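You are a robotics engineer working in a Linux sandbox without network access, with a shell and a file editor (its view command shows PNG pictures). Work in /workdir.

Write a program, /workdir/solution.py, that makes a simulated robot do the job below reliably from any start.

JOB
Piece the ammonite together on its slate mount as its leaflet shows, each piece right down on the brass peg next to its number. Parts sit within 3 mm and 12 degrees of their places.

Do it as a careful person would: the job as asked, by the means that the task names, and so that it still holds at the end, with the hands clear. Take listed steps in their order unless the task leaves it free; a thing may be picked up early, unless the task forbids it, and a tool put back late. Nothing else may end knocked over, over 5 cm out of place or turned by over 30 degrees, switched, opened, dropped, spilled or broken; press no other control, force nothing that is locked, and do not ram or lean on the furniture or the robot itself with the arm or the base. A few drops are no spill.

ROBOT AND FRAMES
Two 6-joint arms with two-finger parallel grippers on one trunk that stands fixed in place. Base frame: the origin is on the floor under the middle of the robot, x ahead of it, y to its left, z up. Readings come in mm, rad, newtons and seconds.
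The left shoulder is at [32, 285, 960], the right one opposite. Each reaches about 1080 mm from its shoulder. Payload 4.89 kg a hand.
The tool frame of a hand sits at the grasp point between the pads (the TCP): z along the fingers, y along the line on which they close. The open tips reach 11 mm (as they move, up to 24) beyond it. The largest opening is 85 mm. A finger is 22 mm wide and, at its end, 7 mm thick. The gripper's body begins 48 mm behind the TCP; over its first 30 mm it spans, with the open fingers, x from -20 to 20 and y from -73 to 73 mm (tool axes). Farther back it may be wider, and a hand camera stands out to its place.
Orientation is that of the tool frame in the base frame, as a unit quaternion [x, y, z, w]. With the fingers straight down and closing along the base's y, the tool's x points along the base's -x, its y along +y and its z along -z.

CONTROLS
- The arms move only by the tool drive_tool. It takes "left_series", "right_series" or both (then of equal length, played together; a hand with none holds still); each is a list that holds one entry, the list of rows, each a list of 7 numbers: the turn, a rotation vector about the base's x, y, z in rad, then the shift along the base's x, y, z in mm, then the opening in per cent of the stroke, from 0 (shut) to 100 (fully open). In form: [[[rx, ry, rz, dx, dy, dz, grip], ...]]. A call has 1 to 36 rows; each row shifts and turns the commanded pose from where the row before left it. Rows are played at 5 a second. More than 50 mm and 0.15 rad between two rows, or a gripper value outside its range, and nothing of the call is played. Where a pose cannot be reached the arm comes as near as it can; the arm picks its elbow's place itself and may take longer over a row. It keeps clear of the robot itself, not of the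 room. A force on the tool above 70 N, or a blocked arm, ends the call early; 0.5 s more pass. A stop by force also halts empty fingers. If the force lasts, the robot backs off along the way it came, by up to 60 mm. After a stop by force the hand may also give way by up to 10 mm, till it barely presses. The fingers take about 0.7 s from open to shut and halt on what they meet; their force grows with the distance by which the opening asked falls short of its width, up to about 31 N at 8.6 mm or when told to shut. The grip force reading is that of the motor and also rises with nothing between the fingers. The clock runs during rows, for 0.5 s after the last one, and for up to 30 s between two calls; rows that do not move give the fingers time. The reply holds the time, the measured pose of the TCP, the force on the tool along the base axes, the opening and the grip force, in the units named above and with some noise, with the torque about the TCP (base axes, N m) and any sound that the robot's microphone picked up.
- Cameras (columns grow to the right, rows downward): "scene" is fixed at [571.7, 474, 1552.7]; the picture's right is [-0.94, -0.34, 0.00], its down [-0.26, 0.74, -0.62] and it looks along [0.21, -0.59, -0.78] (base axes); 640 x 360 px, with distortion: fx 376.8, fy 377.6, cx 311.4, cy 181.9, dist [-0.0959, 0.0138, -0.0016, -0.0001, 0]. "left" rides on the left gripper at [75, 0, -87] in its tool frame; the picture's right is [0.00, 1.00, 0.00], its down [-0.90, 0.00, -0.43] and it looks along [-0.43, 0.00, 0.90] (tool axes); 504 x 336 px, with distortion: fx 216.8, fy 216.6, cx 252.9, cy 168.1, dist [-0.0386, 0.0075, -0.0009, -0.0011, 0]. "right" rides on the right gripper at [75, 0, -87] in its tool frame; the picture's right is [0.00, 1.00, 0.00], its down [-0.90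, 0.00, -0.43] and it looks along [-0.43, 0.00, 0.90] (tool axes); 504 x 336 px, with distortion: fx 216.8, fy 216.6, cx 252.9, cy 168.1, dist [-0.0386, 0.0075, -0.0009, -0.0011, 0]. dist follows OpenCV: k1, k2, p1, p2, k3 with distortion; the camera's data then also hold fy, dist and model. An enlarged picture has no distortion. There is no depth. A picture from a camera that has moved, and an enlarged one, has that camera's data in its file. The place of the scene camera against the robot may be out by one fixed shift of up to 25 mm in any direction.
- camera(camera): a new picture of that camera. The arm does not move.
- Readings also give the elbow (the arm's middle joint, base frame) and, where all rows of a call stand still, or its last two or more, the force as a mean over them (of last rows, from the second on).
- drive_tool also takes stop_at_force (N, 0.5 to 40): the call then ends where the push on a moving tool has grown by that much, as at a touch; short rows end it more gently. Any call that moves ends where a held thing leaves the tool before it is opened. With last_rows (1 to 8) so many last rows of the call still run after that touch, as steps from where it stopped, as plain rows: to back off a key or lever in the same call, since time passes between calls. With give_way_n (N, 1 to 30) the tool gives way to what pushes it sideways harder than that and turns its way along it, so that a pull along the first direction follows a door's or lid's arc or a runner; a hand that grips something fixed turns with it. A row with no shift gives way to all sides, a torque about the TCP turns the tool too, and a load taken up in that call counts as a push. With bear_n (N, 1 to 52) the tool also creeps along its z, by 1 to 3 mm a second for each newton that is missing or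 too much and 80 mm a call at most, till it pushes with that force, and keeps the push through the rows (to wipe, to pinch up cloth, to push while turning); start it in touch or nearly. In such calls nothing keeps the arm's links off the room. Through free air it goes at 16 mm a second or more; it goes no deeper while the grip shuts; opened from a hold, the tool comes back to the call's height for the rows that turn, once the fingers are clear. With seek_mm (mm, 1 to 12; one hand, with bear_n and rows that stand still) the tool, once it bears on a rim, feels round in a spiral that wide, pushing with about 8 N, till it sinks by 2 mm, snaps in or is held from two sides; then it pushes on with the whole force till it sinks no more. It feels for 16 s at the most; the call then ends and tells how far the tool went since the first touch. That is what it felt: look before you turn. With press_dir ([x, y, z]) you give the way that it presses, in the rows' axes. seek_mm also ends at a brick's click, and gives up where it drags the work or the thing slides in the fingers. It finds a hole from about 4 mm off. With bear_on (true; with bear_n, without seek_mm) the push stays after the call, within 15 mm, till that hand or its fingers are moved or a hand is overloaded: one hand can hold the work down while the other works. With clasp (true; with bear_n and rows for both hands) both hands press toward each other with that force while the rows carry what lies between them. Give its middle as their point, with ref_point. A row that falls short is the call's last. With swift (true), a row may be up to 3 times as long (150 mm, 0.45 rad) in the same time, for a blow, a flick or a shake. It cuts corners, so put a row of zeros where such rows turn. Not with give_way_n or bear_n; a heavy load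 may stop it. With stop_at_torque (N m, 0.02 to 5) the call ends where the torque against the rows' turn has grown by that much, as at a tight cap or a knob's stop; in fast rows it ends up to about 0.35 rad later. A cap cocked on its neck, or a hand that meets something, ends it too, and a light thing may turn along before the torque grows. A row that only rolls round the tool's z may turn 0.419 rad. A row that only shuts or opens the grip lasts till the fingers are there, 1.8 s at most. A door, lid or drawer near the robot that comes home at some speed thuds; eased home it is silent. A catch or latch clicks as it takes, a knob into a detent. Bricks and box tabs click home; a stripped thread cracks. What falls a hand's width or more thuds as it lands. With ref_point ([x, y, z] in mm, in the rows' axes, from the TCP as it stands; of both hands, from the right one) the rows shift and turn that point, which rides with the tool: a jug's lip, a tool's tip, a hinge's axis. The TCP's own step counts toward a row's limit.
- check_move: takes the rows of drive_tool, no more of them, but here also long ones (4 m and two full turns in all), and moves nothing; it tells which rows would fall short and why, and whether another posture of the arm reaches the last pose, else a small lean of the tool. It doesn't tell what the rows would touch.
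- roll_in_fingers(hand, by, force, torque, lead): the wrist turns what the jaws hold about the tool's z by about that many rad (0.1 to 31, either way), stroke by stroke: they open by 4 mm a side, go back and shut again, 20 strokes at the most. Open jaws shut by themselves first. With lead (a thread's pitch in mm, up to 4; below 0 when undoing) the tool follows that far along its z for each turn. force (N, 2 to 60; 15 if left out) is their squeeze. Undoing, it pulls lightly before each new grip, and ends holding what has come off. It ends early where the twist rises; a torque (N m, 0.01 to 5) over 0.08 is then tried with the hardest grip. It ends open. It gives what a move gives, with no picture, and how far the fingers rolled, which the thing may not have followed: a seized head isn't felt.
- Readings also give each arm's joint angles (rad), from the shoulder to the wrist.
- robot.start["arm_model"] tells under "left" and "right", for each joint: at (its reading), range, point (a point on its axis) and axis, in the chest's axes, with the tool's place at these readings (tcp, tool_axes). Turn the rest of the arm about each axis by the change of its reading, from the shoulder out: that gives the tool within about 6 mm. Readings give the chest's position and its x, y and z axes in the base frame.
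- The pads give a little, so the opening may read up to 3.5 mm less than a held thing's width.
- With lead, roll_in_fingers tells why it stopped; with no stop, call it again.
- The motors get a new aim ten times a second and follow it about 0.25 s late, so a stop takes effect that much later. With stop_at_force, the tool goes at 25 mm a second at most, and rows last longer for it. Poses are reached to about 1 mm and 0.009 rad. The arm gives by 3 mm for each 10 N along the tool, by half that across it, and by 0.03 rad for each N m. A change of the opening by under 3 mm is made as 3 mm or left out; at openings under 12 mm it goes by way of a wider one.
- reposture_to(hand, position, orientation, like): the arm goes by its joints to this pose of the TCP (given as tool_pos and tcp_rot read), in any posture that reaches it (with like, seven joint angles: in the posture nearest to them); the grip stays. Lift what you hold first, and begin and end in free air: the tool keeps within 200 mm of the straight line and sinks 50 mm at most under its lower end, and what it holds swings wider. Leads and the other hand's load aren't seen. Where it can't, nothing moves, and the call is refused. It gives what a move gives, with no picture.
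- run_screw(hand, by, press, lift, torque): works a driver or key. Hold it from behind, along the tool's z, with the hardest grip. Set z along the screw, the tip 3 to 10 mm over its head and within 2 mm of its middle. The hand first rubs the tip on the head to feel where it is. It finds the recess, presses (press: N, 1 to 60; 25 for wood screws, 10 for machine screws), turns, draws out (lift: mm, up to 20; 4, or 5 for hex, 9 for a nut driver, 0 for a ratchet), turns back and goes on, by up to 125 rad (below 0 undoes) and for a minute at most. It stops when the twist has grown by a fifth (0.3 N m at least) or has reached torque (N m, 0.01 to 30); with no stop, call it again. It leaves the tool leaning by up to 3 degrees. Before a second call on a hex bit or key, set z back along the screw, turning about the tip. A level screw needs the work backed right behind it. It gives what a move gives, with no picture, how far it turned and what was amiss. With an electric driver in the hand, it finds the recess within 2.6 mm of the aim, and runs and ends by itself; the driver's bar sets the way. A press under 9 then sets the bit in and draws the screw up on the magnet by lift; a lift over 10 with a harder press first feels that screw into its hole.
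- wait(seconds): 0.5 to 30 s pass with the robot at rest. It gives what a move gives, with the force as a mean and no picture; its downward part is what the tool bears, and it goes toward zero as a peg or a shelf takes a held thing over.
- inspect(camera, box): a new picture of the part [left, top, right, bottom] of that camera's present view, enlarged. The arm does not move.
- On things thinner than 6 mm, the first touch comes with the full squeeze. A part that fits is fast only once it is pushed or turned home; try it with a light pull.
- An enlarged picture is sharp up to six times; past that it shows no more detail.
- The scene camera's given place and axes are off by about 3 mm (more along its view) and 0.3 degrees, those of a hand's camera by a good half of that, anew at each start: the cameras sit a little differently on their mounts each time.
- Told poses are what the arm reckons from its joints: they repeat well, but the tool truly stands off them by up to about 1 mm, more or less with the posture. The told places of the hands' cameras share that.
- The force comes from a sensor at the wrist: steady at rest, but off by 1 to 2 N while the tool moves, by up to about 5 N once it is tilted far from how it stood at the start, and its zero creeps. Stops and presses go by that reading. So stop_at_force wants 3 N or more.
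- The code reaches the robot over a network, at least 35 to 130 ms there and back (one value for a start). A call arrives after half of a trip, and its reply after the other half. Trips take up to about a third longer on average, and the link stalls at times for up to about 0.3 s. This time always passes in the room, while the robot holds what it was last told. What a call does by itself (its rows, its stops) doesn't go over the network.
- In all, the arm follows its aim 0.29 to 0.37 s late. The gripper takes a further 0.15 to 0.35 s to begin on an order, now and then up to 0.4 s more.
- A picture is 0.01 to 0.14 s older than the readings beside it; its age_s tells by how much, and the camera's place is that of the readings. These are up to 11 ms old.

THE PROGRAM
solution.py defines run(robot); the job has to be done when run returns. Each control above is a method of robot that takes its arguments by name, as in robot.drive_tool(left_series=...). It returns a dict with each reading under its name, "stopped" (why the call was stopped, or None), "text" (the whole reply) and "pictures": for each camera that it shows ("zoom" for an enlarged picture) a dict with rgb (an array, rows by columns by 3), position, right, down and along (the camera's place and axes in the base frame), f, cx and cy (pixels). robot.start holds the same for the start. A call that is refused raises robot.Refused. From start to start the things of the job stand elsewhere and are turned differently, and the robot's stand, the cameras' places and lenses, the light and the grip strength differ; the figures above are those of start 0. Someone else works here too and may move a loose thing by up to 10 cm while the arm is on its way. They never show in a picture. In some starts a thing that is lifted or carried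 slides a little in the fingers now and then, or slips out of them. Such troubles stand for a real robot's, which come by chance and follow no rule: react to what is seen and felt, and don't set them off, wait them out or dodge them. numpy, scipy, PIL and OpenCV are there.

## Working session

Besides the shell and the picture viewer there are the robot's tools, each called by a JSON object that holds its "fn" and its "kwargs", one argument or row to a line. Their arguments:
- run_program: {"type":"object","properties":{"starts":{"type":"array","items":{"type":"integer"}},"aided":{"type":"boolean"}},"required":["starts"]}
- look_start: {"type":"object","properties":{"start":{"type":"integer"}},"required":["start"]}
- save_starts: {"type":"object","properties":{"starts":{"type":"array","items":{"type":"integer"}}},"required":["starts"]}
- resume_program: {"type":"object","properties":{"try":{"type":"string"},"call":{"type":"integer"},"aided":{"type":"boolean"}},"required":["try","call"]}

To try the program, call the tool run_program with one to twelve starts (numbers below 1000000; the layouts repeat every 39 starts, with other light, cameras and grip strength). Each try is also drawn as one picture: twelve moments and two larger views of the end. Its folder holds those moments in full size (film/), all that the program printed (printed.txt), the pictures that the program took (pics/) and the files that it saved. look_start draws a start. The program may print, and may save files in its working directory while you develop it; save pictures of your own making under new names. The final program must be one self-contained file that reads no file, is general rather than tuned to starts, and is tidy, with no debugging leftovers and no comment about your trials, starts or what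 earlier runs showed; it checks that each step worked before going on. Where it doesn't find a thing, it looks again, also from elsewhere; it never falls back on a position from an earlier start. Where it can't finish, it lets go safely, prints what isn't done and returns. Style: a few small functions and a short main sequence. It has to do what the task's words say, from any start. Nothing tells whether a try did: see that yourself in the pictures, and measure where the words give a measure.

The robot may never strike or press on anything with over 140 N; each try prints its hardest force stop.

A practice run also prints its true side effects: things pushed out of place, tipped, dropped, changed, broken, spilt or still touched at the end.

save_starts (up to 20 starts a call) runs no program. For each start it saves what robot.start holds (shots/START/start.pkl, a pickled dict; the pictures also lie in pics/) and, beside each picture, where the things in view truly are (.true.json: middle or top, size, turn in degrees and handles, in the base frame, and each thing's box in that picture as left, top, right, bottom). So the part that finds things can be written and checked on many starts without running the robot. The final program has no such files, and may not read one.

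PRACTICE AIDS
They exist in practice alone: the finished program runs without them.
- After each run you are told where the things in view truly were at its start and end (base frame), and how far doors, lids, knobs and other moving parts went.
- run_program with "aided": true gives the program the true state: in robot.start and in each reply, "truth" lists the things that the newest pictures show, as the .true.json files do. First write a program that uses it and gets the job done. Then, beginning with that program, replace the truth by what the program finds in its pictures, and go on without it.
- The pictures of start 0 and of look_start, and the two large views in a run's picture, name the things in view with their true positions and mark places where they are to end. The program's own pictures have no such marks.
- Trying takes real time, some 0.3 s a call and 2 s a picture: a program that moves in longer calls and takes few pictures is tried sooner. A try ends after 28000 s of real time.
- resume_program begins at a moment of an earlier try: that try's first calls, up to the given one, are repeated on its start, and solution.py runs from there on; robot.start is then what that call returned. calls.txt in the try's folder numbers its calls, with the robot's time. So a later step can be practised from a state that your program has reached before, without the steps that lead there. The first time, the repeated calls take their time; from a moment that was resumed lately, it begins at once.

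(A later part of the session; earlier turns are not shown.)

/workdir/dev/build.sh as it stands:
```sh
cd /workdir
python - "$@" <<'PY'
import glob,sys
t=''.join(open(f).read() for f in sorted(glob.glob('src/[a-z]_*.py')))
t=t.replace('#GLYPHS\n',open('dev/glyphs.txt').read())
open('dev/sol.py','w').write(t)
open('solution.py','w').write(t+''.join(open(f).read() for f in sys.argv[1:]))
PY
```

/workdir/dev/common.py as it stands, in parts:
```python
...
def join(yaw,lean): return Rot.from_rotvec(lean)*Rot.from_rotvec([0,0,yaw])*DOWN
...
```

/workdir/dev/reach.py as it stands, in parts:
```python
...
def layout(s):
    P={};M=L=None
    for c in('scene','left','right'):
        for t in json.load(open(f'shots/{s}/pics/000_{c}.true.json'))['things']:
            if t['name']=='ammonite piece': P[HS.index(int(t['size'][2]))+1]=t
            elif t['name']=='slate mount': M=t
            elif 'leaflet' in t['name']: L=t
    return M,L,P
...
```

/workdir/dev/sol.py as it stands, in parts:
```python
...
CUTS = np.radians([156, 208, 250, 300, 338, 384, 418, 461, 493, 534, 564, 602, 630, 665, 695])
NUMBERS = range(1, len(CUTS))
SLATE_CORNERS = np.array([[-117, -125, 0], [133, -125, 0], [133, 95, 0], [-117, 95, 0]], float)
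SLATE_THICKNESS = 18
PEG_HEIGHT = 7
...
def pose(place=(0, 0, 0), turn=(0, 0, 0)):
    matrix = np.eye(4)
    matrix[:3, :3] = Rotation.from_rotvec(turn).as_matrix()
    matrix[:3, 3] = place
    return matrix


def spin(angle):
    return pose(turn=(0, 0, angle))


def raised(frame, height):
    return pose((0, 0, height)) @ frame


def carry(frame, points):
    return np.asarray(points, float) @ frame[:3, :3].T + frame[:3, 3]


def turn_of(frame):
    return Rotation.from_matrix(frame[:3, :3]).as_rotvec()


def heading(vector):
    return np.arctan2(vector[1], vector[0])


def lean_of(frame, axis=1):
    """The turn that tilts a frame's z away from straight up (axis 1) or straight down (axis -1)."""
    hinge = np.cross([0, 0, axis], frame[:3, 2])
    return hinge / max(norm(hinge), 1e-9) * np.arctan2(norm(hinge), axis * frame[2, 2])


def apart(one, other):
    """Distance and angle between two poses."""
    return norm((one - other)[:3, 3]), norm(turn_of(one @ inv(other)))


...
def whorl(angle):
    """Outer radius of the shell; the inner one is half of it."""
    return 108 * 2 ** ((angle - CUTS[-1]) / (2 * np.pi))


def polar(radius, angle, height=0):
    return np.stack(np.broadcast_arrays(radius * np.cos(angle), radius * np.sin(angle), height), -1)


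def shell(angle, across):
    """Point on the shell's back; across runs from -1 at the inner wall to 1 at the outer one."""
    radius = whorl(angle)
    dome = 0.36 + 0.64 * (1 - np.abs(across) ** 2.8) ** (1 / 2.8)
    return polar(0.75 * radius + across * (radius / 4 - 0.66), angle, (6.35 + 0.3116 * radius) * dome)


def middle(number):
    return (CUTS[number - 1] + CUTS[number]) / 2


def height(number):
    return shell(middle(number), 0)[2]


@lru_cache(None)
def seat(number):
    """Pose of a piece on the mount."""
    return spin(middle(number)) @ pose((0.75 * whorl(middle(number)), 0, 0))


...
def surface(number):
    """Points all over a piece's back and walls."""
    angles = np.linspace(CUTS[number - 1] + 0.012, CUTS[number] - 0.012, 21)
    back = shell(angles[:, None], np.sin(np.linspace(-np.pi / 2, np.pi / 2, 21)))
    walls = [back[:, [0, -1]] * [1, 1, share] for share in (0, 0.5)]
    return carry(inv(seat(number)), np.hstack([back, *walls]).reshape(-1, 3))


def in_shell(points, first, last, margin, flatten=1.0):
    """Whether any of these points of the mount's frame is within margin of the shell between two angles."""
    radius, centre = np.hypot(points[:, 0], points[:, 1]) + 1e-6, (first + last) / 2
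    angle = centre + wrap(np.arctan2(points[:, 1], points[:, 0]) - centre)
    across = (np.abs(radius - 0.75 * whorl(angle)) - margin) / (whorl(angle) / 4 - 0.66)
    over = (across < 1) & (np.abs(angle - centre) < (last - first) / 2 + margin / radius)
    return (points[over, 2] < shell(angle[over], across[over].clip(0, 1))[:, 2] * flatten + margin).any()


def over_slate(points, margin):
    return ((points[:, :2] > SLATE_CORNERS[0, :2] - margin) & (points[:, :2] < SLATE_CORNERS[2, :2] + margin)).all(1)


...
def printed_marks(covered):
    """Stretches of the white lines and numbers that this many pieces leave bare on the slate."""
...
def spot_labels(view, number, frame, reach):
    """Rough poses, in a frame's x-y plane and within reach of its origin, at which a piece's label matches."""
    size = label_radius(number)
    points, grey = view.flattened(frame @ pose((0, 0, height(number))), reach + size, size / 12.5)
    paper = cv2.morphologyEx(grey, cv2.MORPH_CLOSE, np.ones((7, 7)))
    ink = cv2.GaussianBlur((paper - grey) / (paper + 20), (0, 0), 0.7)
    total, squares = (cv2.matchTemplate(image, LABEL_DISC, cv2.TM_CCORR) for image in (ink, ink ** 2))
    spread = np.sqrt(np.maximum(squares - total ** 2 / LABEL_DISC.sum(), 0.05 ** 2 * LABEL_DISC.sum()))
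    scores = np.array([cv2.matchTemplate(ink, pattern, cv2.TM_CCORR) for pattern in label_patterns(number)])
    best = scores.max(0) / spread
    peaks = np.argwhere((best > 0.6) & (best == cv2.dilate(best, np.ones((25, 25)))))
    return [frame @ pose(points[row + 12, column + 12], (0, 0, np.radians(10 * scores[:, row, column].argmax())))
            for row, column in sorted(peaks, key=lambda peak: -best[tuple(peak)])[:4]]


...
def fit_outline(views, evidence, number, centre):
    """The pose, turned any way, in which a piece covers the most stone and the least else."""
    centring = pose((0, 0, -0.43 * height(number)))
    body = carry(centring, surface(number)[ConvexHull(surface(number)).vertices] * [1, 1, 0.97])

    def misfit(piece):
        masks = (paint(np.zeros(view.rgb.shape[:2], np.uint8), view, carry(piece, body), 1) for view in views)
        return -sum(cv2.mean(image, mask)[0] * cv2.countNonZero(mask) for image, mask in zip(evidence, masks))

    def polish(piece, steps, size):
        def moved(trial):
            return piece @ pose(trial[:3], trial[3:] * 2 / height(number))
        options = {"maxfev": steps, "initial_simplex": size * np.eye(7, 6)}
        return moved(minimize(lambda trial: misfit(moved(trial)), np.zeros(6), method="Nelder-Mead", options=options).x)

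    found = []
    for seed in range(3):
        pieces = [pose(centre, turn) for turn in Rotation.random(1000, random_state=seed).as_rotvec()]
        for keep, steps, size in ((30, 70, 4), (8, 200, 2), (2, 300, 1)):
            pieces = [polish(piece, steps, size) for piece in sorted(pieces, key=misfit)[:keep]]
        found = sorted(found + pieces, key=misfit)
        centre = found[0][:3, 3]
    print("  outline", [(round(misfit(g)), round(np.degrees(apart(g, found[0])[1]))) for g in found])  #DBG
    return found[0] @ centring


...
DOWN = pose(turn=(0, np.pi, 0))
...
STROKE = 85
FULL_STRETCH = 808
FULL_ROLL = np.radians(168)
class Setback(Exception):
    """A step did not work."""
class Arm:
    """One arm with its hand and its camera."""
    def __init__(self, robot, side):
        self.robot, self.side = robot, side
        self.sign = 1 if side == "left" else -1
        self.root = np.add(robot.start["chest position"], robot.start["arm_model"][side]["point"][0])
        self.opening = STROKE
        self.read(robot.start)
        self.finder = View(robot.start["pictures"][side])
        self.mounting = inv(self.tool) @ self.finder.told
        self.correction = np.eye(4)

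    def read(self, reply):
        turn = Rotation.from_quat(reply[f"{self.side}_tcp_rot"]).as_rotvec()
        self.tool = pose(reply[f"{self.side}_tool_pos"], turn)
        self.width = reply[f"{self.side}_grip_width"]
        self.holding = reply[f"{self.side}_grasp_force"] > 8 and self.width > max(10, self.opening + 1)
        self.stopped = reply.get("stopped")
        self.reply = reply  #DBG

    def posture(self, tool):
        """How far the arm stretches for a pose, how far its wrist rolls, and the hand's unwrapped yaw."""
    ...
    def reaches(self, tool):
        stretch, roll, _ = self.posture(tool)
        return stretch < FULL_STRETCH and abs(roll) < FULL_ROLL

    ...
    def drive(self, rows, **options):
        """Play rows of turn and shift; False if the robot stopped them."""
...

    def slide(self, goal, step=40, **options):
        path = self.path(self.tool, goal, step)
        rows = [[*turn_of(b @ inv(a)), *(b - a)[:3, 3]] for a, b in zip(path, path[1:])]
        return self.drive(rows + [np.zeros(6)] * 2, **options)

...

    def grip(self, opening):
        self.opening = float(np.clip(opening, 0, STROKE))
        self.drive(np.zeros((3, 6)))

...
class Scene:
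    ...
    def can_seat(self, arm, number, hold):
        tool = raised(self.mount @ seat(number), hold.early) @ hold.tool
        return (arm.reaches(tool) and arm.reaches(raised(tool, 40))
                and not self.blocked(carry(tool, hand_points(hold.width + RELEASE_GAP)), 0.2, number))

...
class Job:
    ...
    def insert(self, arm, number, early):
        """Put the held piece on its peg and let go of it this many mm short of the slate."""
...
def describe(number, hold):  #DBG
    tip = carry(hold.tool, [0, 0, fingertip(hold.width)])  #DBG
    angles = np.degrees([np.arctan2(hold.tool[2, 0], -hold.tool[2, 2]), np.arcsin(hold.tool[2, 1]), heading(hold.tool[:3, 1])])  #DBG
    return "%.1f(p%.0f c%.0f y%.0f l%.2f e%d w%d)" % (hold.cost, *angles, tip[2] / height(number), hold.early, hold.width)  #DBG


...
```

View /tmp/m.png

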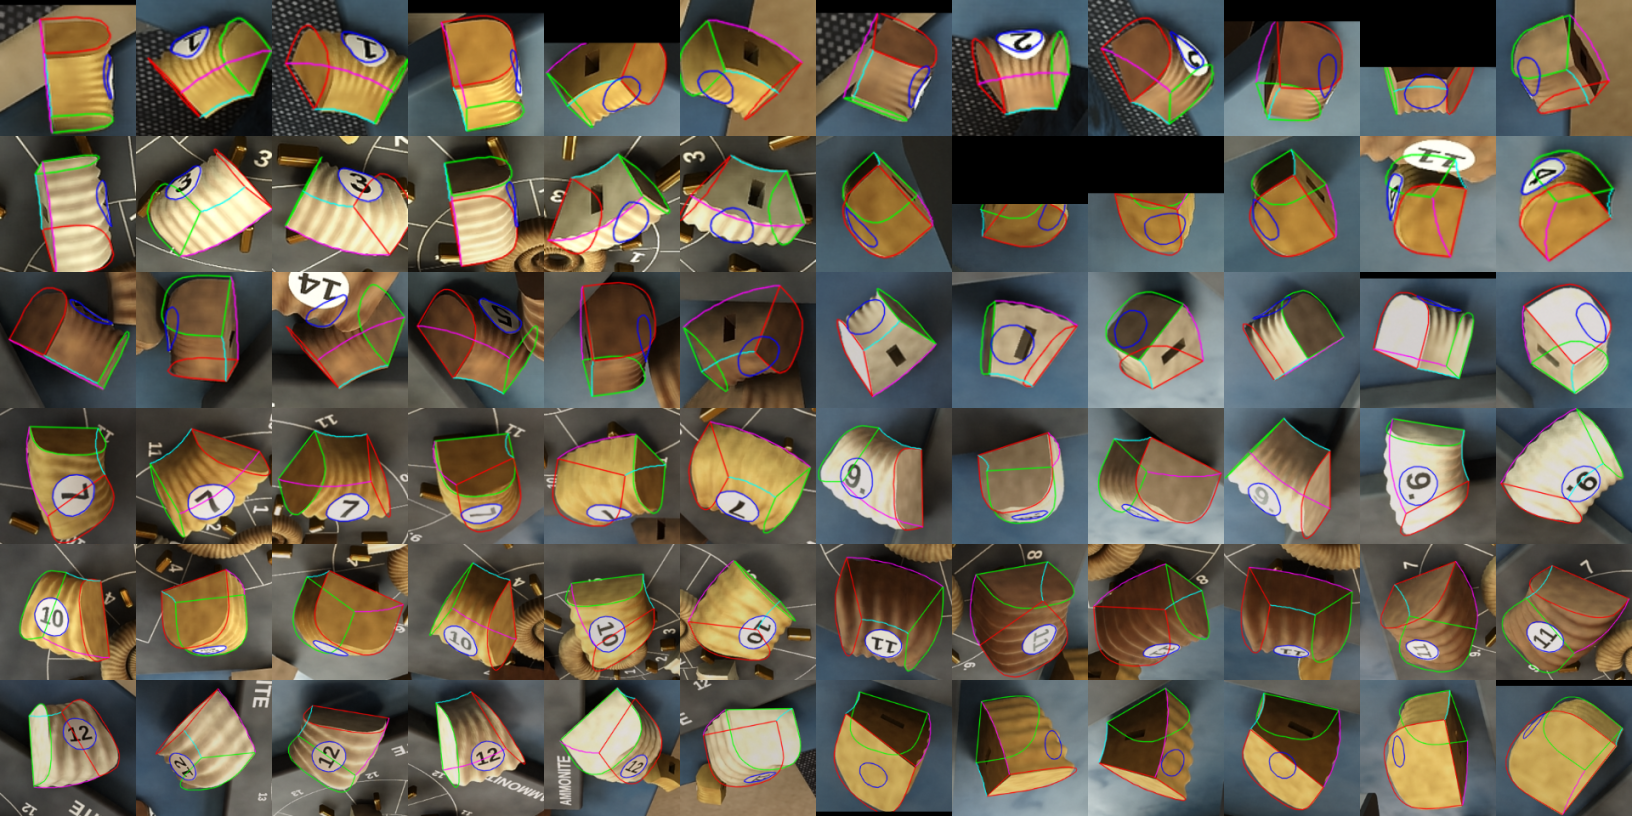

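```bash
cd /workdir && cp -r src dev/src_v1 && python - <<'EOF'
p='src/b_see.py'; t=open(p).read()
old=t[t.index('    return [frame @ pose(points[row + 12'):t.index('@lru_cache(None)\ndef piece_marks')]
new='''    guesses = []
    for row, column in sorted(peaks, key=lambda peak: -best[tuple(peak)])[:4]:
        score = scores[:, row, column]
        guesses += [frame @ pose(points[row + 12, column + 12], (0, 0, np.radians(10 * turn)))
                    for turn in (score.argmax(), score.argmax() - 18) if score[turn] > 0.8 * score.max()]
    return guesses


'''
t=t.replace(old,new); open(p,'w').write(t)

p='src/b_stray.py'; t=open(p).read()
t=t.replace("for seed in range(3):","for seed in range(2):")
t=t.replace("centring = pose((0, 0, -0.43 * height(number)))","centring = pose(-centre_of(number))")
t=t.replace("surface(number)[ConvexHull(surface(number)).vertices] * [1, 1, 0.97]","solid(number)[ConvexHull(solid(number)).vertices] * [1, 1, 0.97]")
open(p,'w').write(t)

p='src/a_kit.py'; t=open(p).read()
old=t[t.index('@lru_cache(None)\ndef surface'):t.index('def in_shell')]
new='''def centre_of(number):
    return np.array([0, 0, 0.43 * height(number)])


def shell_points(first, last, count):
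    """Points all through the shell between two angles."""
    back = shell(np.linspace(first, last, count)[:, None], np.sin(np.linspace(-np.pi / 2, np.pi / 2, 17)))
    return np.vstack([back.reshape(-1, 3) * [1, 1, share] for share in (0, 0.5, 1)])


@lru_cache(None)
def solid(number):
    """Points all through a piece."""
    return carry(inv(seat(number)), shell_points(CUTS[number - 1] + 0.012, CUTS[number] - 0.012, 17))


def block(xs, ys, zs):
    return np.array(list(product(xs, ys, zs)), float)


CORE = shell_points(CUTS[0] - 2 * np.pi, CUTS[0], 60) * [1, 1, 0.62]
PEG = block((-6, 0, 6), (-2, 2), (0, PEG_HEIGHT))


'''
t=t.replace(old,new)
t=t.replace('''def carry(frame, points):''','''def backed(tool, distance):
    return tool @ pose((0, 0, -distance))


def carry(frame, points):''')
open(p,'w').write(t)

p='src/c_arm.py'; t=open(p).read()
old=t[t.index('    def slide'):t.index('    def grip')]
new='''    def follow(self, path, **options):
        rows = [[*turn_of(b @ inv(a)), *(b - a)[:3, 3]] for a, b in zip([self.tool] + path[1:], path[1:])]
        return self.drive(rows + [np.zeros(6)] * 2, **options)

    def slide(self, goal, step=40, **options):
        """Go straight towards goal; False if the robot stopped on the way."""
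        return self.follow(self.path(self.tool, goal, step), **options)

    def confirm(self, goal):
        if self.stopped or apart(goal, self.tool)[0] > 5:
            raise Setback(f"the {self.side} hand did not get where it was sent: {self.stopped}")

    def go(self, goal, step=40, **options):
        self.slide(goal, step, **options)
        self.confirm(goal)

'''
t=t.replace(old,new)
t=t.replace("        self.correction = np.eye(4)\n","        self.correction = np.eye(4)\n        self.slate_warmth = 0\n")
open(p,'w').write(t)
EOF
cat > src/d_plan.py <<'EOF'


# ---------------------------------------------------------------- grasps

Grasp = namedtuple("Grasp", "cost tool width early", defaults=[0])
SPIRAL_PITCH = np.arctan(np.log(2) / (2 * np.pi))
BY_ENDS = spin(-SPIRAL_PITCH)
BY_WALLS = spin(np.pi / 2 - SPIRAL_PITCH)
BY_FACES = pose(turn=(np.pi / 2, 0, 0))


def fingertip(opening):
    """How far the fingers reach beyond the tool's origin."""
    return np.interp(opening, [21, 38, 56, 70, 85], [23.7, 22.5, 19.6, 16, 10.6])


@lru_cache(None)
def hand_points(opening):
    """Points on the fingers, the gripper's body and the camera, in the tool's frame."""
    finger = np.vstack([block(np.linspace(-11, 11, 7), (0, 3.5, 7), (0, -4, -9, -17)),
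                        block((-10, 0, 10), (0, 9, 17), (-18, -28, -38)),
                        block((-18, 0, 18), (0, 15, 30), (-42, -55))]) + [0, opening / 2, fingertip(opening)]
    return np.vstack([finger, finger * [1, -1, 1], block((-22, 22), np.linspace(-73, 73, 11), (-48, -78)),
                      block((-45, 45), (-45, 0, 45), (-100, -150)), block((55, 75, 97), (-20, 0, 20), (-75, -110))])


@lru_cache(None)
def stance(side, pitch, cant):
    """The hand turned to either side, leaning by so many degrees along its pads and across them."""
    return spin(side * np.pi) @ DOWN @ pose(turn=(0, np.radians(pitch), 0)) @ pose(turn=(np.radians(cant), 0, 0))


def grasp(number, tips, cost):
    """The grasp that has the ends of the fingers at about this pose in a piece's frame."""
    local = carry(inv(tips), solid(number))
    held = local[(np.abs(local[:, 0]) < 11) & (local[:, 2] < 0), 1]
    width = np.ptp(held)
    return Grasp(cost, tips @ pose((0, held.min() + width / 2, -fingertip(width))), round(width))


@lru_cache(None)
def seating_grasps(number):
    """Grasps by the inner and the outer wall, which leave a piece's two ends free; best first.

    The fingers slip off the upper half of a piece. Where the inner whorl is in the way of a lower grasp,
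    the piece is let go early: on its peg, but this many mm short of the slate.
    """
    found = []
    for side, pitch, cant, share in product((0, 1), range(-15, 46, 5), range(-12, 13, 4), np.arange(0.4, 0.65, 0.03)):
        level = share + np.abs(np.sin(np.radians([pitch, cant]))) @ [-5, whorl(middle(number)) / 8] / height(number)
        cost = abs(pitch) / 10 + max(0, -pitch) / 10 + abs(cant) / 4 + max(0, level - 0.4) * 8 + max(0, level - 0.5) * 25
        if level < 0.57:
            hold = grasp(number, raised(BY_WALLS @ stance(side, pitch, cant), share * height(number)), cost)
            found += [hold._replace(cost=cost + early ** 2 / 10, early=early) for early in (0, 2, 3, 4)]
    return sorted(found, key=lambda hold: hold.cost)


def fetching_grasps(number, piece):
    """Grasps from above on a piece that may lie any way up; best first."""
    size, corner = height(number), solid(number)[np.argsort(solid(number)[:, 1])[[0, -1]], 0].mean()
    axes = [(0, raised(BY_WALLS, 0.42 * size)), (2, raised(BY_WALLS, 0.55 * size)), (1, raised(BY_FACES, size / 2)),
            (1.5, pose((corner - 2, 0, 0.35 * size)) @ BY_ENDS), (2.5, pose((corner - 2, 0, 0.1 * size)) @ BY_ENDS),
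            (4, raised(BY_ENDS, 0.35 * size))]
    found = []
    for (cost, axis), side, pitch, cant in product(axes, (0, 1), range(0, 360, 10), (-10, 0, 10)):
        tips = axis @ stance(side, pitch, cant)
        lean = np.degrees(norm(lean_of(piece @ tips, -1)))
        for shift, depth in product((-7, 0, 7), (0, 3, 7)) if lean < 55 else ():
            off_centre = abs(carry(inv(tips), centre_of(number))[0] - shift)
            found.append(grasp(number, tips @ pose((shift, 0, depth)),
                               cost + lean / 10 + abs(cant) / 5 + off_centre / 10 + (7 - depth) / 7))
    return sorted(found, key=lambda hold: hold.cost)


def resting_poses(number):
    """The ways in which a piece can lie on the table: upright, on either end, and on its outer wall."""
    half = (CUTS[number] - CUTS[number - 1]) / 2
    ups = [(0, 0, 1), (np.sin(half), np.cos(half), 0), (np.sin(half), -np.cos(half), 0), (-0.96, 0.13, -0.25)]
    turns = [pose(turn=Rotation.align_vectors([(0, 0, 1)], [up])[0].as_rotvec()) for up in ups]
    return [raised(turn, -carry(turn, solid(number))[:, 2].min()) @ pose(-centre_of(number) * [1, 1, 0])
            for turn in turns]


# ---------------------------------------------------------------- planning

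LOOK_HEIGHT = 50
RELEASE_GAP = 5
CARRY_MARGIN = 7


def standoff(number):
    """How far the open hand has to back off to be clear of a piece."""
    return 0.7 * height(number) + 8


class Scene:
    """Where the mount and the loose pieces were last seen, and which pieces are fitted."""

    def __init__(self):
        self.mount = None
        self.loose = {}
        self.fitted = set()
        self.table = np.empty((0, 2), np.float32)

    def marks(self):
        return printed_marks(max(self.fitted, default=0))

    def on_table(self, place):
        return pose((place[0], place[1], self.mount[2, 3] - SLATE_THICKNESS))

    def add_table(self, points):
        """Things were seen standing at these points, so the table reaches that far."""
        self.table = cv2.convexHull(np.vstack([self.table, points[:, :2]], dtype=np.float32))[:, 0]

    def table_grid(self, step):
        grid = product(*map(np.arange, self.table.min(0), self.table.max(0), (step, step)))
        return [place for place in grid if cv2.pointPolygonTest(self.table, tuple(map(float, place)), True) > -10]

    def bodies(self, spare):
        """Points of each thing on the slate and of each loose piece but the spared one."""
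        fixed = [CORE] + [carry(seat(number), solid(number) if number in self.fitted else PEG) for number in NUMBERS]
        return ([carry(self.mount, points) for points in fixed]
                + [carry(piece, solid(number)) for number, piece in self.loose.items() if number != spare])

    def blocked(self, points, margin, spare=None):
        """Whether any of the points comes within margin of anything but the spared piece."""
        local = carry(inv(self.mount), points)
        low = local[local[:, 2] < PEG_HEIGHT + margin]
        return ((low[:, 2] < margin - SLATE_THICKNESS * ~over_slate(low, margin)).any()
                or any((np.abs(carry(inv(seat(number)), low)[:, :2]) < PEG.max(0)[:2] + margin).all(1).any()
                       for number in NUMBERS if len(low))
                or in_shell(local, CUTS[0] - 2 * np.pi, CUTS[0], margin, flatten=0.62)
                or any(in_shell(local, CUTS[number - 1], CUTS[number], margin) for number in self.fitted)
                or any(in_shell(carry(seat(number) @ inv(piece), points), CUTS[number - 1], CUTS[number], margin)
                       for number, piece in self.loose.items()
                       if number != spare and norm(points - piece[:3, 3], axis=1).min() < 65))

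    def stands_free(self, number, piece):
        """Whether a piece in this pose stands upright on the table without touching anything."""
        return (norm(lean_of(piece)) < 0.12 and abs(piece[2, 3] - self.on_table(piece[:3, 3])[2, 3]) < 5
                and not self.blocked(carry(raised(piece, 9), solid(number)), 2, number))

    def opening_for(self, arm, number, hold, piece):
        """The opening with which an arm can come down on a loose piece, or 0 if it cannot."""
        tool = piece @ hold.tool
        if all(map(arm.reaches, (tool, raised(tool, 30), raised(backed(tool, standoff(number)), LOOK_HEIGHT)))):
            for opening in (min(hold.width + gap, STROKE) for gap in (16, 12, 8)):
                if not self.blocked(carry(tool, hand_points(opening)), 1.5, number):
                    return opening
        return 0

    def can_seat(self, arm, number, hold):
        tool = raised(self.mount @ seat(number), hold.early) @ hold.tool
        return (arm.reaches(tool) and arm.reaches(raised(tool @ inv(hold.tool) @ ENTRY @ hold.tool, 25))
                and not self.blocked(carry(tool, hand_points(hold.width + RELEASE_GAP)), 0.2, number))

    def free_places(self, number, near):
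        """Places where a piece can be set down, clear of the other things; nearest first."""
        ring = polar(np.array([[0], [20], [38]]), np.arange(16) * np.pi / 8, 9).reshape(-1, 3)
        places = map(self.on_table, self.table_grid(25))
        return sorted((place for place in places if not self.blocked(carry(place, ring), 8, number)),
                      key=lambda place: norm((place - near)[:2, 3]))

    def stops(self, arm, number, hold, rest, places):
        """Poses in which an arm can set down a piece that it holds in this way; least turned first."""
        if carry(rest @ hold.tool, hand_points(hold.width + 16))[:, 2].min() > 1.5:
            yaw = heading(turn_about_up(self.loose[number] @ inv(rest)))
            for place, turn in product(places, np.radians(sorted(range(-180, 180, 30), key=abs))):
                stop = place @ spin(yaw + turn) @ rest
                if self.opening_for(arm, number, hold, stop) > hold.width + 10:
                    yield stop

    def plan(self, arms, number):
        """The arm, the grasp, and where on the table the piece has to go first, if it does."""
        piece = self.loose[number]
        seating = ((arm, hold) for hold in seating_grasps(number) for arm in arms if self.can_seat(arm, number, hold))
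        seating = list(islice(seating, 150))
        seating = [(arm, hold) for arm, hold in seating if hold.cost < seating[0][1].cost + 1.6]
        for arm, hold in seating if self.stands_free(number, piece) else ():
            if self.opening_for(arm, number, hold, piece):
                return arm, hold, None

        def ready(stop):
            """Whether the piece can be taken from here to its peg, even if it ends up a little off."""
            return any(all(self.opening_for(arm, number, hold, pose(polar(8, 0)) @ stop @ spin(slip)) for slip in (-0.2, 0.2))
                       for arm, hold in seating[:4])

        fetching = ((arm, hold) for hold in fetching_grasps(number, piece) for arm in arms
                    if self.opening_for(arm, number, hold, piece))
        fetching, places = list(islice(fetching, 300)), self.free_places(number, piece)
        upright, *tipped = resting_poses(number)
        setting = [(arm, hold) for arm, hold in fetching if next(self.stops(arm, number, hold, upright, places), None) is not None]
        for arm, hold in setting[:6]:
            for stop in filter(ready, self.stops(arm, number, hold, upright, places)):
                return arm, hold, stop
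        places.sort(key=lambda place: norm(place[:2, 3] - HANDOVER))
        for rest, (arm, hold) in product([upright, *tipped], fetching):
            for stop in self.stops(arm, number, hold, rest, places):
                return arm, hold, stop
        raise Setback(f"no way to take hold of piece {number}")

    def route(self, number, start, goal):
        """Corners of a way between two places that leads over level ground, where a piece would land upright."""
        cell, origin = 4, self.table.min(0) - 150
        slate = carry(self.mount, block(*map(np.arange, SLATE_CORNERS[0, :2], SLATE_CORNERS[2, :2], (2, 2)), [0]))
        points = np.vstack([slate, *self.bodies(number)])
        ground = np.full(((np.ptp(self.table, axis=0) + 300) // cell).astype(int), self.on_table(start)[2, 3])
        np.maximum.at(ground, tuple(((points[:, :2] - origin) // cell).astype(int).T), points[:, 2])
        footprint = cv2.getStructuringElement(cv2.MORPH_ELLIPSE, (2 * round(height(number) / cell) + 1,) * 2)
        toll = 1 + cv2.morphologyEx(ground, cv2.MORPH_GRADIENT, footprint)
        corners = np.array([start, goal, *self.table_grid(30)])
        samples = np.linspace(corners[:, None], corners[None], 50)
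        tolls = toll[tuple(np.moveaxis(((samples - origin) // cell).astype(int), -1, 0))].mean(0)
        lengths = norm(corners[:, None] - corners, axis=2)
        before = dijkstra(np.where(lengths < 200, tolls * lengths + 30, 0), indices=1, return_predecessors=True)[1]
        way = [0]
        while way[-1] != 1:
            way.append(before[way[-1]])
        return corners[way]

    def flight(self, arm, number, grip, goal):
        """The tool's poses for carrying a piece to over goal, as low as the things on the way allow."""
        start = arm.tool @ inv(grip)
        swing = arm.posture(goal @ grip)[2] - arm.posture(arm.tool)[2]
        tilt = turn_of(spin(-swing) @ goal @ inv(start))
        route = self.route(number, start[:2, 3], goal[:2, 3])
        route = np.vstack([route[:1], route, route[-1:]])
        done = np.cumsum(norm(np.diff(route, axis=0, prepend=route[:1]), axis=1) + 1e-3)

        def poses(shares):
            keys = np.c_[route, shares]
            counts = (np.abs(np.diff(keys, axis=0)) @ [1 / 28, 1 / 28, (abs(swing) + norm(tilt)) / 0.13]).astype(int) + 1
            steps = [keys[:1]] + [np.linspace(a, b, count + 1)[1:] for a, b, count in zip(keys, keys[1:], counts)]
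            return [pose((x, y, max(start[2, 3], goal[2, 3])), (0, 0, swing * share)) @ pose(turn=tilt * share)
                    @ pose(-start[:3, 3]) @ arm.tool for x, y, share in np.vstack(steps)]

        # The piece is turned on the way or, if the arm does not reach far enough for that, before or after.
        order = np.arange(len(route))
        path = min(map(poses, (done / done[-1], order > 0, order == order[-1])),
                   key=lambda tools: max(FULL_STRETCH, *(arm.posture(raised(tool, 25))[0] for tool in tools)))
        load = np.vstack([carry(inv(grip), solid(number)[::2]), hand_points(round(arm.width))])
        lift = 12
        for tool in path:
            while self.blocked(carry(raised(tool, lift), load), CARRY_MARGIN, number):
                lift += 3
        return [raised(tool, lift) for tool in path]
EOF
python - <<'EOF'
p='/workdir/src/d_plan.py'; t=open(p).read()
t=t.replace("CARRY_MARGIN = 7\n","CARRY_MARGIN = 7\nENTRY = pose((10, 10, 0))\nHANDOVER = (680, 0)\n")
t=t.replace("yaw = heading(turn_about_up(self.loose[number] @ inv(rest)))","yaw = heading((self.loose[number] @ inv(rest))[:3, 0])")
t=t.replace('''        tool = raised(self.mount @ seat(number), hold.early) @ hold.tool
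        return (arm.reaches(tool) and arm.reaches(raised(tool @ inv(hold.tool) @ ENTRY @ hold.tool, 25))''','''        place = self.mount @ seat(number)
        tool = raised(place, hold.early) @ hold.tool
        return (arm.reaches(tool) and arm.reaches(raised(place @ ENTRY, 25) @ hold.tool)''')
t=t.replace(" @ pose(-centre_of(number) * [1, 1, 0])\n            for turn in turns]"," for turn in turns]")
t=t.replace('''    turns = [pose(turn=Rotation.align_vectors([(0, 0, 1)], [up])[0].as_rotvec()) for up in ups]
''','''    turns = [pose(turn=Rotation.align_vectors([(0, 0, 1)], [up])[0].as_rotvec()) @ pose(-centre_of(number)) for up in ups]
''')
open(p,'w').write(t)
EOF
bash dev/build.sh
cat > dev/t4.py <<'EOF'
import sys; sys.path.insert(0,'/workdir/dev')
import pickle,time,os
os.chdir('/workdir')
from sol import *
from reach import layout
class R: start=pickle.load(open('/workdir/shots/3/start.pkl','rb'))
arms=[Arm(R,s) for s in('left','right')]
def scene(s):
    m,_,P=layout(s); S=Scene(); S.mount=pose([*m['centre'][:2],758],(0,0,np.radians(m['yaw'])))@pose((-8,15,0))
    S.loose={k:S.on_table(t['centre'])@spin(np.radians(t['yaw']))@pose((1,-.8,0)) for k,t in P.items()}
    S.add_table(np.vstack([carry(S.mount,SLATE_CORNERS),[p[:3,3] for p in S.loose.values()]])); return S
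EOF
cat > dev/t5.py <<'EOF'
from t4 import *
for s in map(int,sys.argv[1:]):
    S=scene(s); out=[]; mx=0; lv=[]
    for k in NUMBERS:
        S.fitted=set(range(1,k))
        if k not in S.loose: continue
        for i in range(4):
            t=time.time()
            try: a,h,st=S.plan(arms,k)
            except Setback as e: out.append(f'{k}:FAIL {time.time()-t:.0f}s'); break
            a.tool=S.loose[k]@h.tool; a.width=h.width
            path=S.flight(a,k,h.tool,S.mount@seat(k)@ENTRY if st is None else st)
            worst=max(a.posture(p)[0] for p in path); roll=max(abs(a.posture(p)[1]) for p in path)
            if worst>808 or roll>FULL_ROLL: out.append(f'{k}:REACH {worst:.0f} {np.degrees(roll):.0f}')
            if st is None:
                lv.append(round((path[0]@inv(h.tool))[2,3]-758))
                if h.cost>3.3: out.append(f'{k}:seat {describe(k,h)}')
                break
            out.append(f'{k}:{describe(k,h)} {apart(st,S.loose[k])[0]:.0f}mm {time.time()-t:.0f}s'); S.loose[k]=st
        else: out.append('LOOP')
        del S.loose[k]
    print(s,lv,' | '.join(out),flush=True)
EOF
cd dev; (OMP_NUM_THREADS=1 timeout 550 python t5.py $(seq 0 14) > /tmp/o1.txt 2>&1 &  OMP_NUM_THREADS=1 timeout 550 python t5.py $(seq 15 28) > /tmp/o2.txt 2>&1; wait); cat /tmp/o1.txt /tmp/o2.txt
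```

```text
0 [15, 15, 15, 15, 15, 15, 15, 15, 15, 15, 15, 21, 15, 15] 2:3.7(p10 c0 y84 l0.20 e0 w30) 204mm 2s | 4:REACH 907 159 | 4:4.6(p30 c0 y84 l0.24 e0 w33) 344mm 2s | 5:0.0(p-0 c0 y174 l0.13 e0 w29) 304mm 1s | 7:REACH 866 118 | 9:seat 4.1(p10 c0 y174 l0.55 e4 w38) | 13:4.2(p20 c9 y170 l0.25 e0 w52) 62mm 3s
1 [15, 15, 15, 15, 24, 15, 18, 15, 15, 15, 15, 15, 15, 15] 4:2.3(p10 c0 y-6 l0.24 e0 w26) 105mm 2s | 4:REACH 862 59 | 5:REACH 861 97 | 7:0.0(p-0 c0 y174 l0.16 e0 w34) 186mm 2s | 9:0.0(p-0 c0 y174 l0.19 e0 w38) 50mm 2s | 13:3.0(p30 c0 y-6 l0.26 e0 w49) 104mm 3s | 14:REACH 925 74
2 [18, 15, 21, 15, 15, 15, 36, 15, 27, 24, 15, 15, 15, 15] 1:REACH 810 164 | 4:REACH 859 161 | 5:REACH 831 112 | 9:0.0(p-0 c0 y174 l0.19 e0 w38) 78mm 2s
3 [15, 15, 15, 21, 15, 15, 15, 15, 21, 15, 15, 42, 15, 15] 2:3.2(p-10 c0 y-96 l0.26 e0 w30) 122mm 2s | 3:REACH 814 153 | 4:REACH 937 78 | 5:REACH 914 180 | 6:0.0(p-0 c0 y174 l0.14 e0 w30) 5mm 2s | 6:REACH 844 163 | 7:REACH 826 166 | 7:4.5(p20 c0 y84 l0.11 e0 w47) 248mm 3s | 7:REACH 938 88 | 9:0.0(p-0 c0 y174 l0.19 e0 w38) 89mm 2s | 13:4.6(p-20 c0 y-96 l0.24 e0 w57) 94mm 2s | 14:REACH 864 63
4 [15, 15, 18, 21, 15, 15, 15, 15, 21, 15, 15, 42, 15, 15] 1:REACH 920 148 | 4:REACH 809 29 | 6:REACH 809 33 | 7:5.0(p40 c0 y174 l0.42 e0 w34) 296mm 2s | 7:REACH 904 92 | 9:0.0(p-0 c0 y-6 l0.19 e0 w38) 74mm 2s | 12:REACH 834 146 | 13:seat 3.4(p5 c8 y173 l0.43 e2 w50)
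5 [15, 15, 21, 15, 15, 18, 36, 15, 30, 15, 15, 42, 15, 15] 1:0.0(p-0 c0 y174 l0.05 e0 w21) 41mm 1s | 1:REACH 816 73 | 3:0.0(p-0 c0 y174 l0.09 e0 w25) 76mm 1s | 3:REACH 826 95 | 4:2.6(p20 c0 y174 l0.30 e0 w26) 61mm 2s | 4:REACH 904 159 | 5:REACH 833 179 | 6:0.0(p-0 c0 y174 l0.14 e0 w30) 20mm 2s | 6:REACH 809 162 | 7:0.0(p-0 c0 y174 l0.16 e0 w34) 133mm 3s | 7:REACH 866 108 | 7:seat 6.2(p-0 c-12 y174 l0.45 e4 w34) | 9:0.0(p-0 c0 y174 l0.19 e0 w38) 113mm 3s | 9:REACH 822 159 | 13:2.0(p20 c0 y174 l0.24 e0 w49) 69mm 2s | 14:REACH 859 43
6 [15, 15, 15, 15, 24, 33, 36, 15, 24, 15, 15, 15, 15, 15] 4:REACH 818 79 | 6:REACH 810 147 | 7:0.0(p-0 c0 y174 l0.16 e0 w34) 203mm 2s | 7:REACH 835 146
7 [15, 21, 15, 21, 18, 15, 15, 15, 24, 24, 42, 15, 48] 2:REACH 841 122 | 4:5.7(p30 c0 y-96 l0.24 e0 w33) 119mm 2s | 4:REACH 928 64 | 5:REACH 905 180 | 6:2.0(p20 c0 y174 l0.16 e0 w30) 75mm 2s | 6:REACH 866 136 | 7:REACH 855 132 | 9:0.0(p-0 c0 y174 l0.19 e0 w38) 164mm 4s | 9:0.0(p-0 c0 y174 l0.19 e0 w38) 0mm 5s | 9:0.0(p-0 c0 y174 l0.19 e0 w38) 0mm 5s | 9:0.0(p-0 c0 y174 l0.19 e0 w38) 0mm 5s | LOOP | 11:REACH 973 124 | 12:REACH 992 94 | 14:REACH 985 121
8 [15, 15, 15, 21, 21, 15, 21, 15, 27, 15, 15, 15, 15, 15] 4:REACH 887 60 | 5:REACH 901 21 | 6:REACH 808 139 | 7:3.8(p20 c0 y84 l0.20 e0 w47) 331mm 3s | 7:REACH 1022 102 | 9:0.0(p-0 c0 y-6 l0.19 e0 w38) 154mm 3s | 9:REACH 1017 130 | 14:REACH 948 38
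9 [15, 15, 15, 15, 21, 18, 18, 15, 15, 15, 15, 42, 15, 15] 4:2.6(p20 c0 y-6 l0.30 e0 w26) 304mm 2s | 4:REACH 980 80 | 5:0.0(p-0 c0 y174 l0.13 e0 w29) 101mm 1s | 5:REACH 980 32 | 6:REACH 816 177 | 7:REACH 812 152 | 7:seat 3.6(p30 c0 y-6 l0.52 e2 w33) | 9:0.0(p-0 c0 y174 l0.19 e0 w38) 261mm 3s | 9:seat 4.1(p10 c4 y173 l0.52 e3 w38) | 13:2.0(p20 c0 y174 l0.24 e0 w49) 61mm 2s
10 [15, 15, 15, 15, 15, 15, 21, 15, 15, 15, 15, 42, 15, 48] 1:REACH 931 164 | 4:2.6(p20 c0 y174 l0.30 e0 w26) 87mm 2s | 4:REACH 938 158 | 5:REACH 907 180 | 6:REACH 814 164 | 7:REACH 1118 159 | 7:7.8(p50 c-6 y1 l0.46 e0 w36) 57mm 2s | 7:REACH 848 168 | 9:0.0(p-0 c0 y174 l0.19 e0 w38) 366mm 3s | 12:REACH 985 94 | 13:6.5(p40 c0 y-96 l0.17 e0 w57) 146mm 2s | 14:REACH 1000 96
11 [15, 15, 18, 15, 15, 15, 15, 15, 39, 15, 15, 42, 15, 15] 1:REACH 813 167 | 4:REACH 877 122 | 5:REACH 877 82 | 7:4.6(p-40 c0 y-6 l0.34 e0 w34) 303mm 2s | 7:REACH 907 153 | 8:REACH 833 124 | 9:REACH 887 180 | 12:REACH 911 106
12 [15, 15, 21, 21, 15, 15, 15, 15, 15, 15, 15, 18, 15, 15] 2:REACH 855 134 | 4:1.0(p-10 c0 y174 l0.12 e0 w26) 53mm 2s | 4:REACH 915 26 | 7:REACH 828 162 | 9:REACH 934 59 | 14:REACH 903 132
13 [15, 15, 15, 15, 15, 24, 36, 15, 24, 15, 15, 15, 15, 15] 4:REACH 834 159 | 5:0.0(p-0 c0 y174 l0.13 e0 w29) 240mm 2s | 9:0.0(p-0 c0 y174 l0.19 e0 w38) 121mm 3s | 9:REACH 809 160
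14 [15, 15, 15, 15, 15, 15, 15, 15, 39, 15, 15, 42, 15, 15] 7:REACH 859 127 | 8:REACH 939 126 | 9:REACH 901 153 | 12:REACH 943 90 | 13:2.0(p20 c0 y-6 l0.24 e0 w50) 54mm 2s | 14:REACH 812 125
15 [18, 27, 18, 15, 21, 15, 15, 15, 15, 15, 15, 15, 15, 15] 4:2.6(p-10 c0 y-96 l0.10 e0 w33) 93mm 2s | 4:REACH 910 105 | 5:REACH 908 45 | 7:REACH 876 125 | 13:REACH 853 120 | 13:1.7(p10 c0 y174 l0.20 e0 w50) 24mm 2s | 14:REACH 816 133
16 [15, 15, 15, 15, 15, 24, 18, 15, 15, 15, 15, 15, 15, 15] 4:7.4(p40 c-8 y-180 l0.52 e0 w27) 321mm 2s | 5:0.0(p-0 c0 y174 l0.13 e0 w29) 180mm 2s | 7:1.0(p10 c0 y174 l0.16 e0 w34) 80mm 3s | 7:REACH 844 134 | 7:seat 3.6(p30 c0 y-6 l0.52 e2 w33) | 9:0.0(p-0 c0 y174 l0.19 e0 w38) 236mm 3s | 9:seat 3.6(p-5 c0 y-6 l0.52 e4 w38)
17 [24, 15, 15, 15, 18, 15, 36, 15, 15, 15, 15, 15, 15, 15] 1:0.0(p-0 c0 y174 l0.05 e0 w21) 139mm 2s | 4:2.6(p20 c0 y174 l0.30 e0 w26) 343mm 2s | 5:REACH 812 180 | 6:REACH 817 170 | 7:1.0(p-10 c0 y174 l0.16 e0 w34) 5mm 3s | 7:REACH 984 143 | 7:seat 4.2(p35 c0 y-6 l0.55 e2 w33) | 9:0.0(p-0 c0 y174 l0.19 e0 w38) 48mm 2s
18 [15, 15, 15, 15, 33, 15, 15, 15, 15, 15, 15, 42, 15, 15] 4:3.6(p30 c0 y174 l0.31 e0 w26) 239mm 2s | 4:REACH 900 123 | 5:REACH 879 180 | 7:REACH 866 131 | 9:REACH 904 125 | 12:REACH 946 139 | 14:REACH 983 66
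19 [15, 15, 18, 15, 15, 15, 15, 15, 36, 15, 15, 15, 15, 15] 7:REACH 859 48 | 9:0.0(p-0 c0 y174 l0.19 e0 w38) 109mm 2s | 9:REACH 875 132 | 14:REACH 903 71
20 [15, 15, 18, 15, 15, 15, 15, 15, 15, 15, 15, 42, 15, 15] 1:REACH 876 151 | 4:REACH 850 158 | 5:REACH 823 130 | 7:1.0(p10 c0 y174 l0.16 e0 w34) 35mm 1s | 7:REACH 835 127 | 9:0.0(p-0 c0 y174 l0.19 e0 w38) 442mm 2s
21 [15, 15, 21, 30, 15, 15, 36, 15, 21, 15, 15, 15, 15, 15] 3:REACH 859 73 | 4:REACH 809 158 | 6:REACH 824 164 | 9:0.0(p-0 c0 y174 l0.19 e0 w38) 152mm 3s | 9:REACH 807 178
22 [15, 18, 21, 24, 15, 15, 15, 15, 15, 15, 15, 42, 15, 15] 4:REACH 841 144 | 5:REACH 894 156 | 7:REACH 870 128 | 9:REACH 940 121 | 12:REACH 929 91 | 13:seat 3.4(p5 c8 y173 l0.43 e2 w50) | 14:REACH 943 80
23 [15, 15, 15, 21, 15, 15, 15, 15, 27, 15, 42, 42, 15, 15] 4:3.3(p20 c0 y-6 l0.19 e0 w26) 75mm 2s | 4:REACH 894 74 | 5:REACH 810 125 | 6:4.7(p-40 c0 y-6 l0.39 e0 w30) 294mm 2s | 6:REACH 880 145 | 7:REACH 862 128 | 9:REACH 939 116 | 11:REACH 949 47 | 13:4.4(p-20 c0 y84 l0.11 e0 w57) 102mm 2s
24 [15, 15, 18, 18, 18, 15, 15, 15, 27, 15, 15, 15, 15, 15] 4:REACH 968 21 | 4:3.1(p-10 c0 y84 l0.17 e0 w33) 202mm 2s | 7:3.5(p-10 c0 y-96 l0.10 e0 w47) 331mm 2s | 7:REACH 1027 100 | 9:0.0(p-0 c0 y174 l0.19 e0 w38) 173mm 3s | 9:REACH 1010 120 | 14:REACH 938 103
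25 [15, 15, 15, 15, 15, 15, 15, 15, 24, 15, 15, 42, 15, 15] 4:REACH 842 162 | 7:REACH 839 78 | 9:REACH 917 86 | 12:REACH 892 84 | 14:REACH 916 128
26 [15, 15, 15, 21, 24, 33, 36, 15, 15, 15, 15, 15, 15, 15] 4:REACH 816 22 | 9:REACH 851 63
27 [15, 15, 15, 21, 15, 21, 36, 15, 24, 15, 15, 15, 15, 15] 4:4.3(p-0 c-10 y174 l0.28 e0 w27) 149mm 2s | 4:REACH 890 113 | 5:REACH 890 104 | 6:2.6(p20 c0 y174 l0.31 e0 w30) 190mm 3s | 14:REACH 950 146
28 [15, 18, 15, 15, 15, 15, 24, 15, 21, 15, 15, 42, 15, 15] 1:REACH 881 169 | 4:REACH 908 87 | 5:REACH 832 108 | 7:4.2(p20 c0 y-96 l0.16 e0 w47) 187mm 2s | 7:REACH 857 106 | 9:REACH 935 92 | 11:REACH 960 134 | 12:REACH 963 90 | 14:REACH 984 69
```

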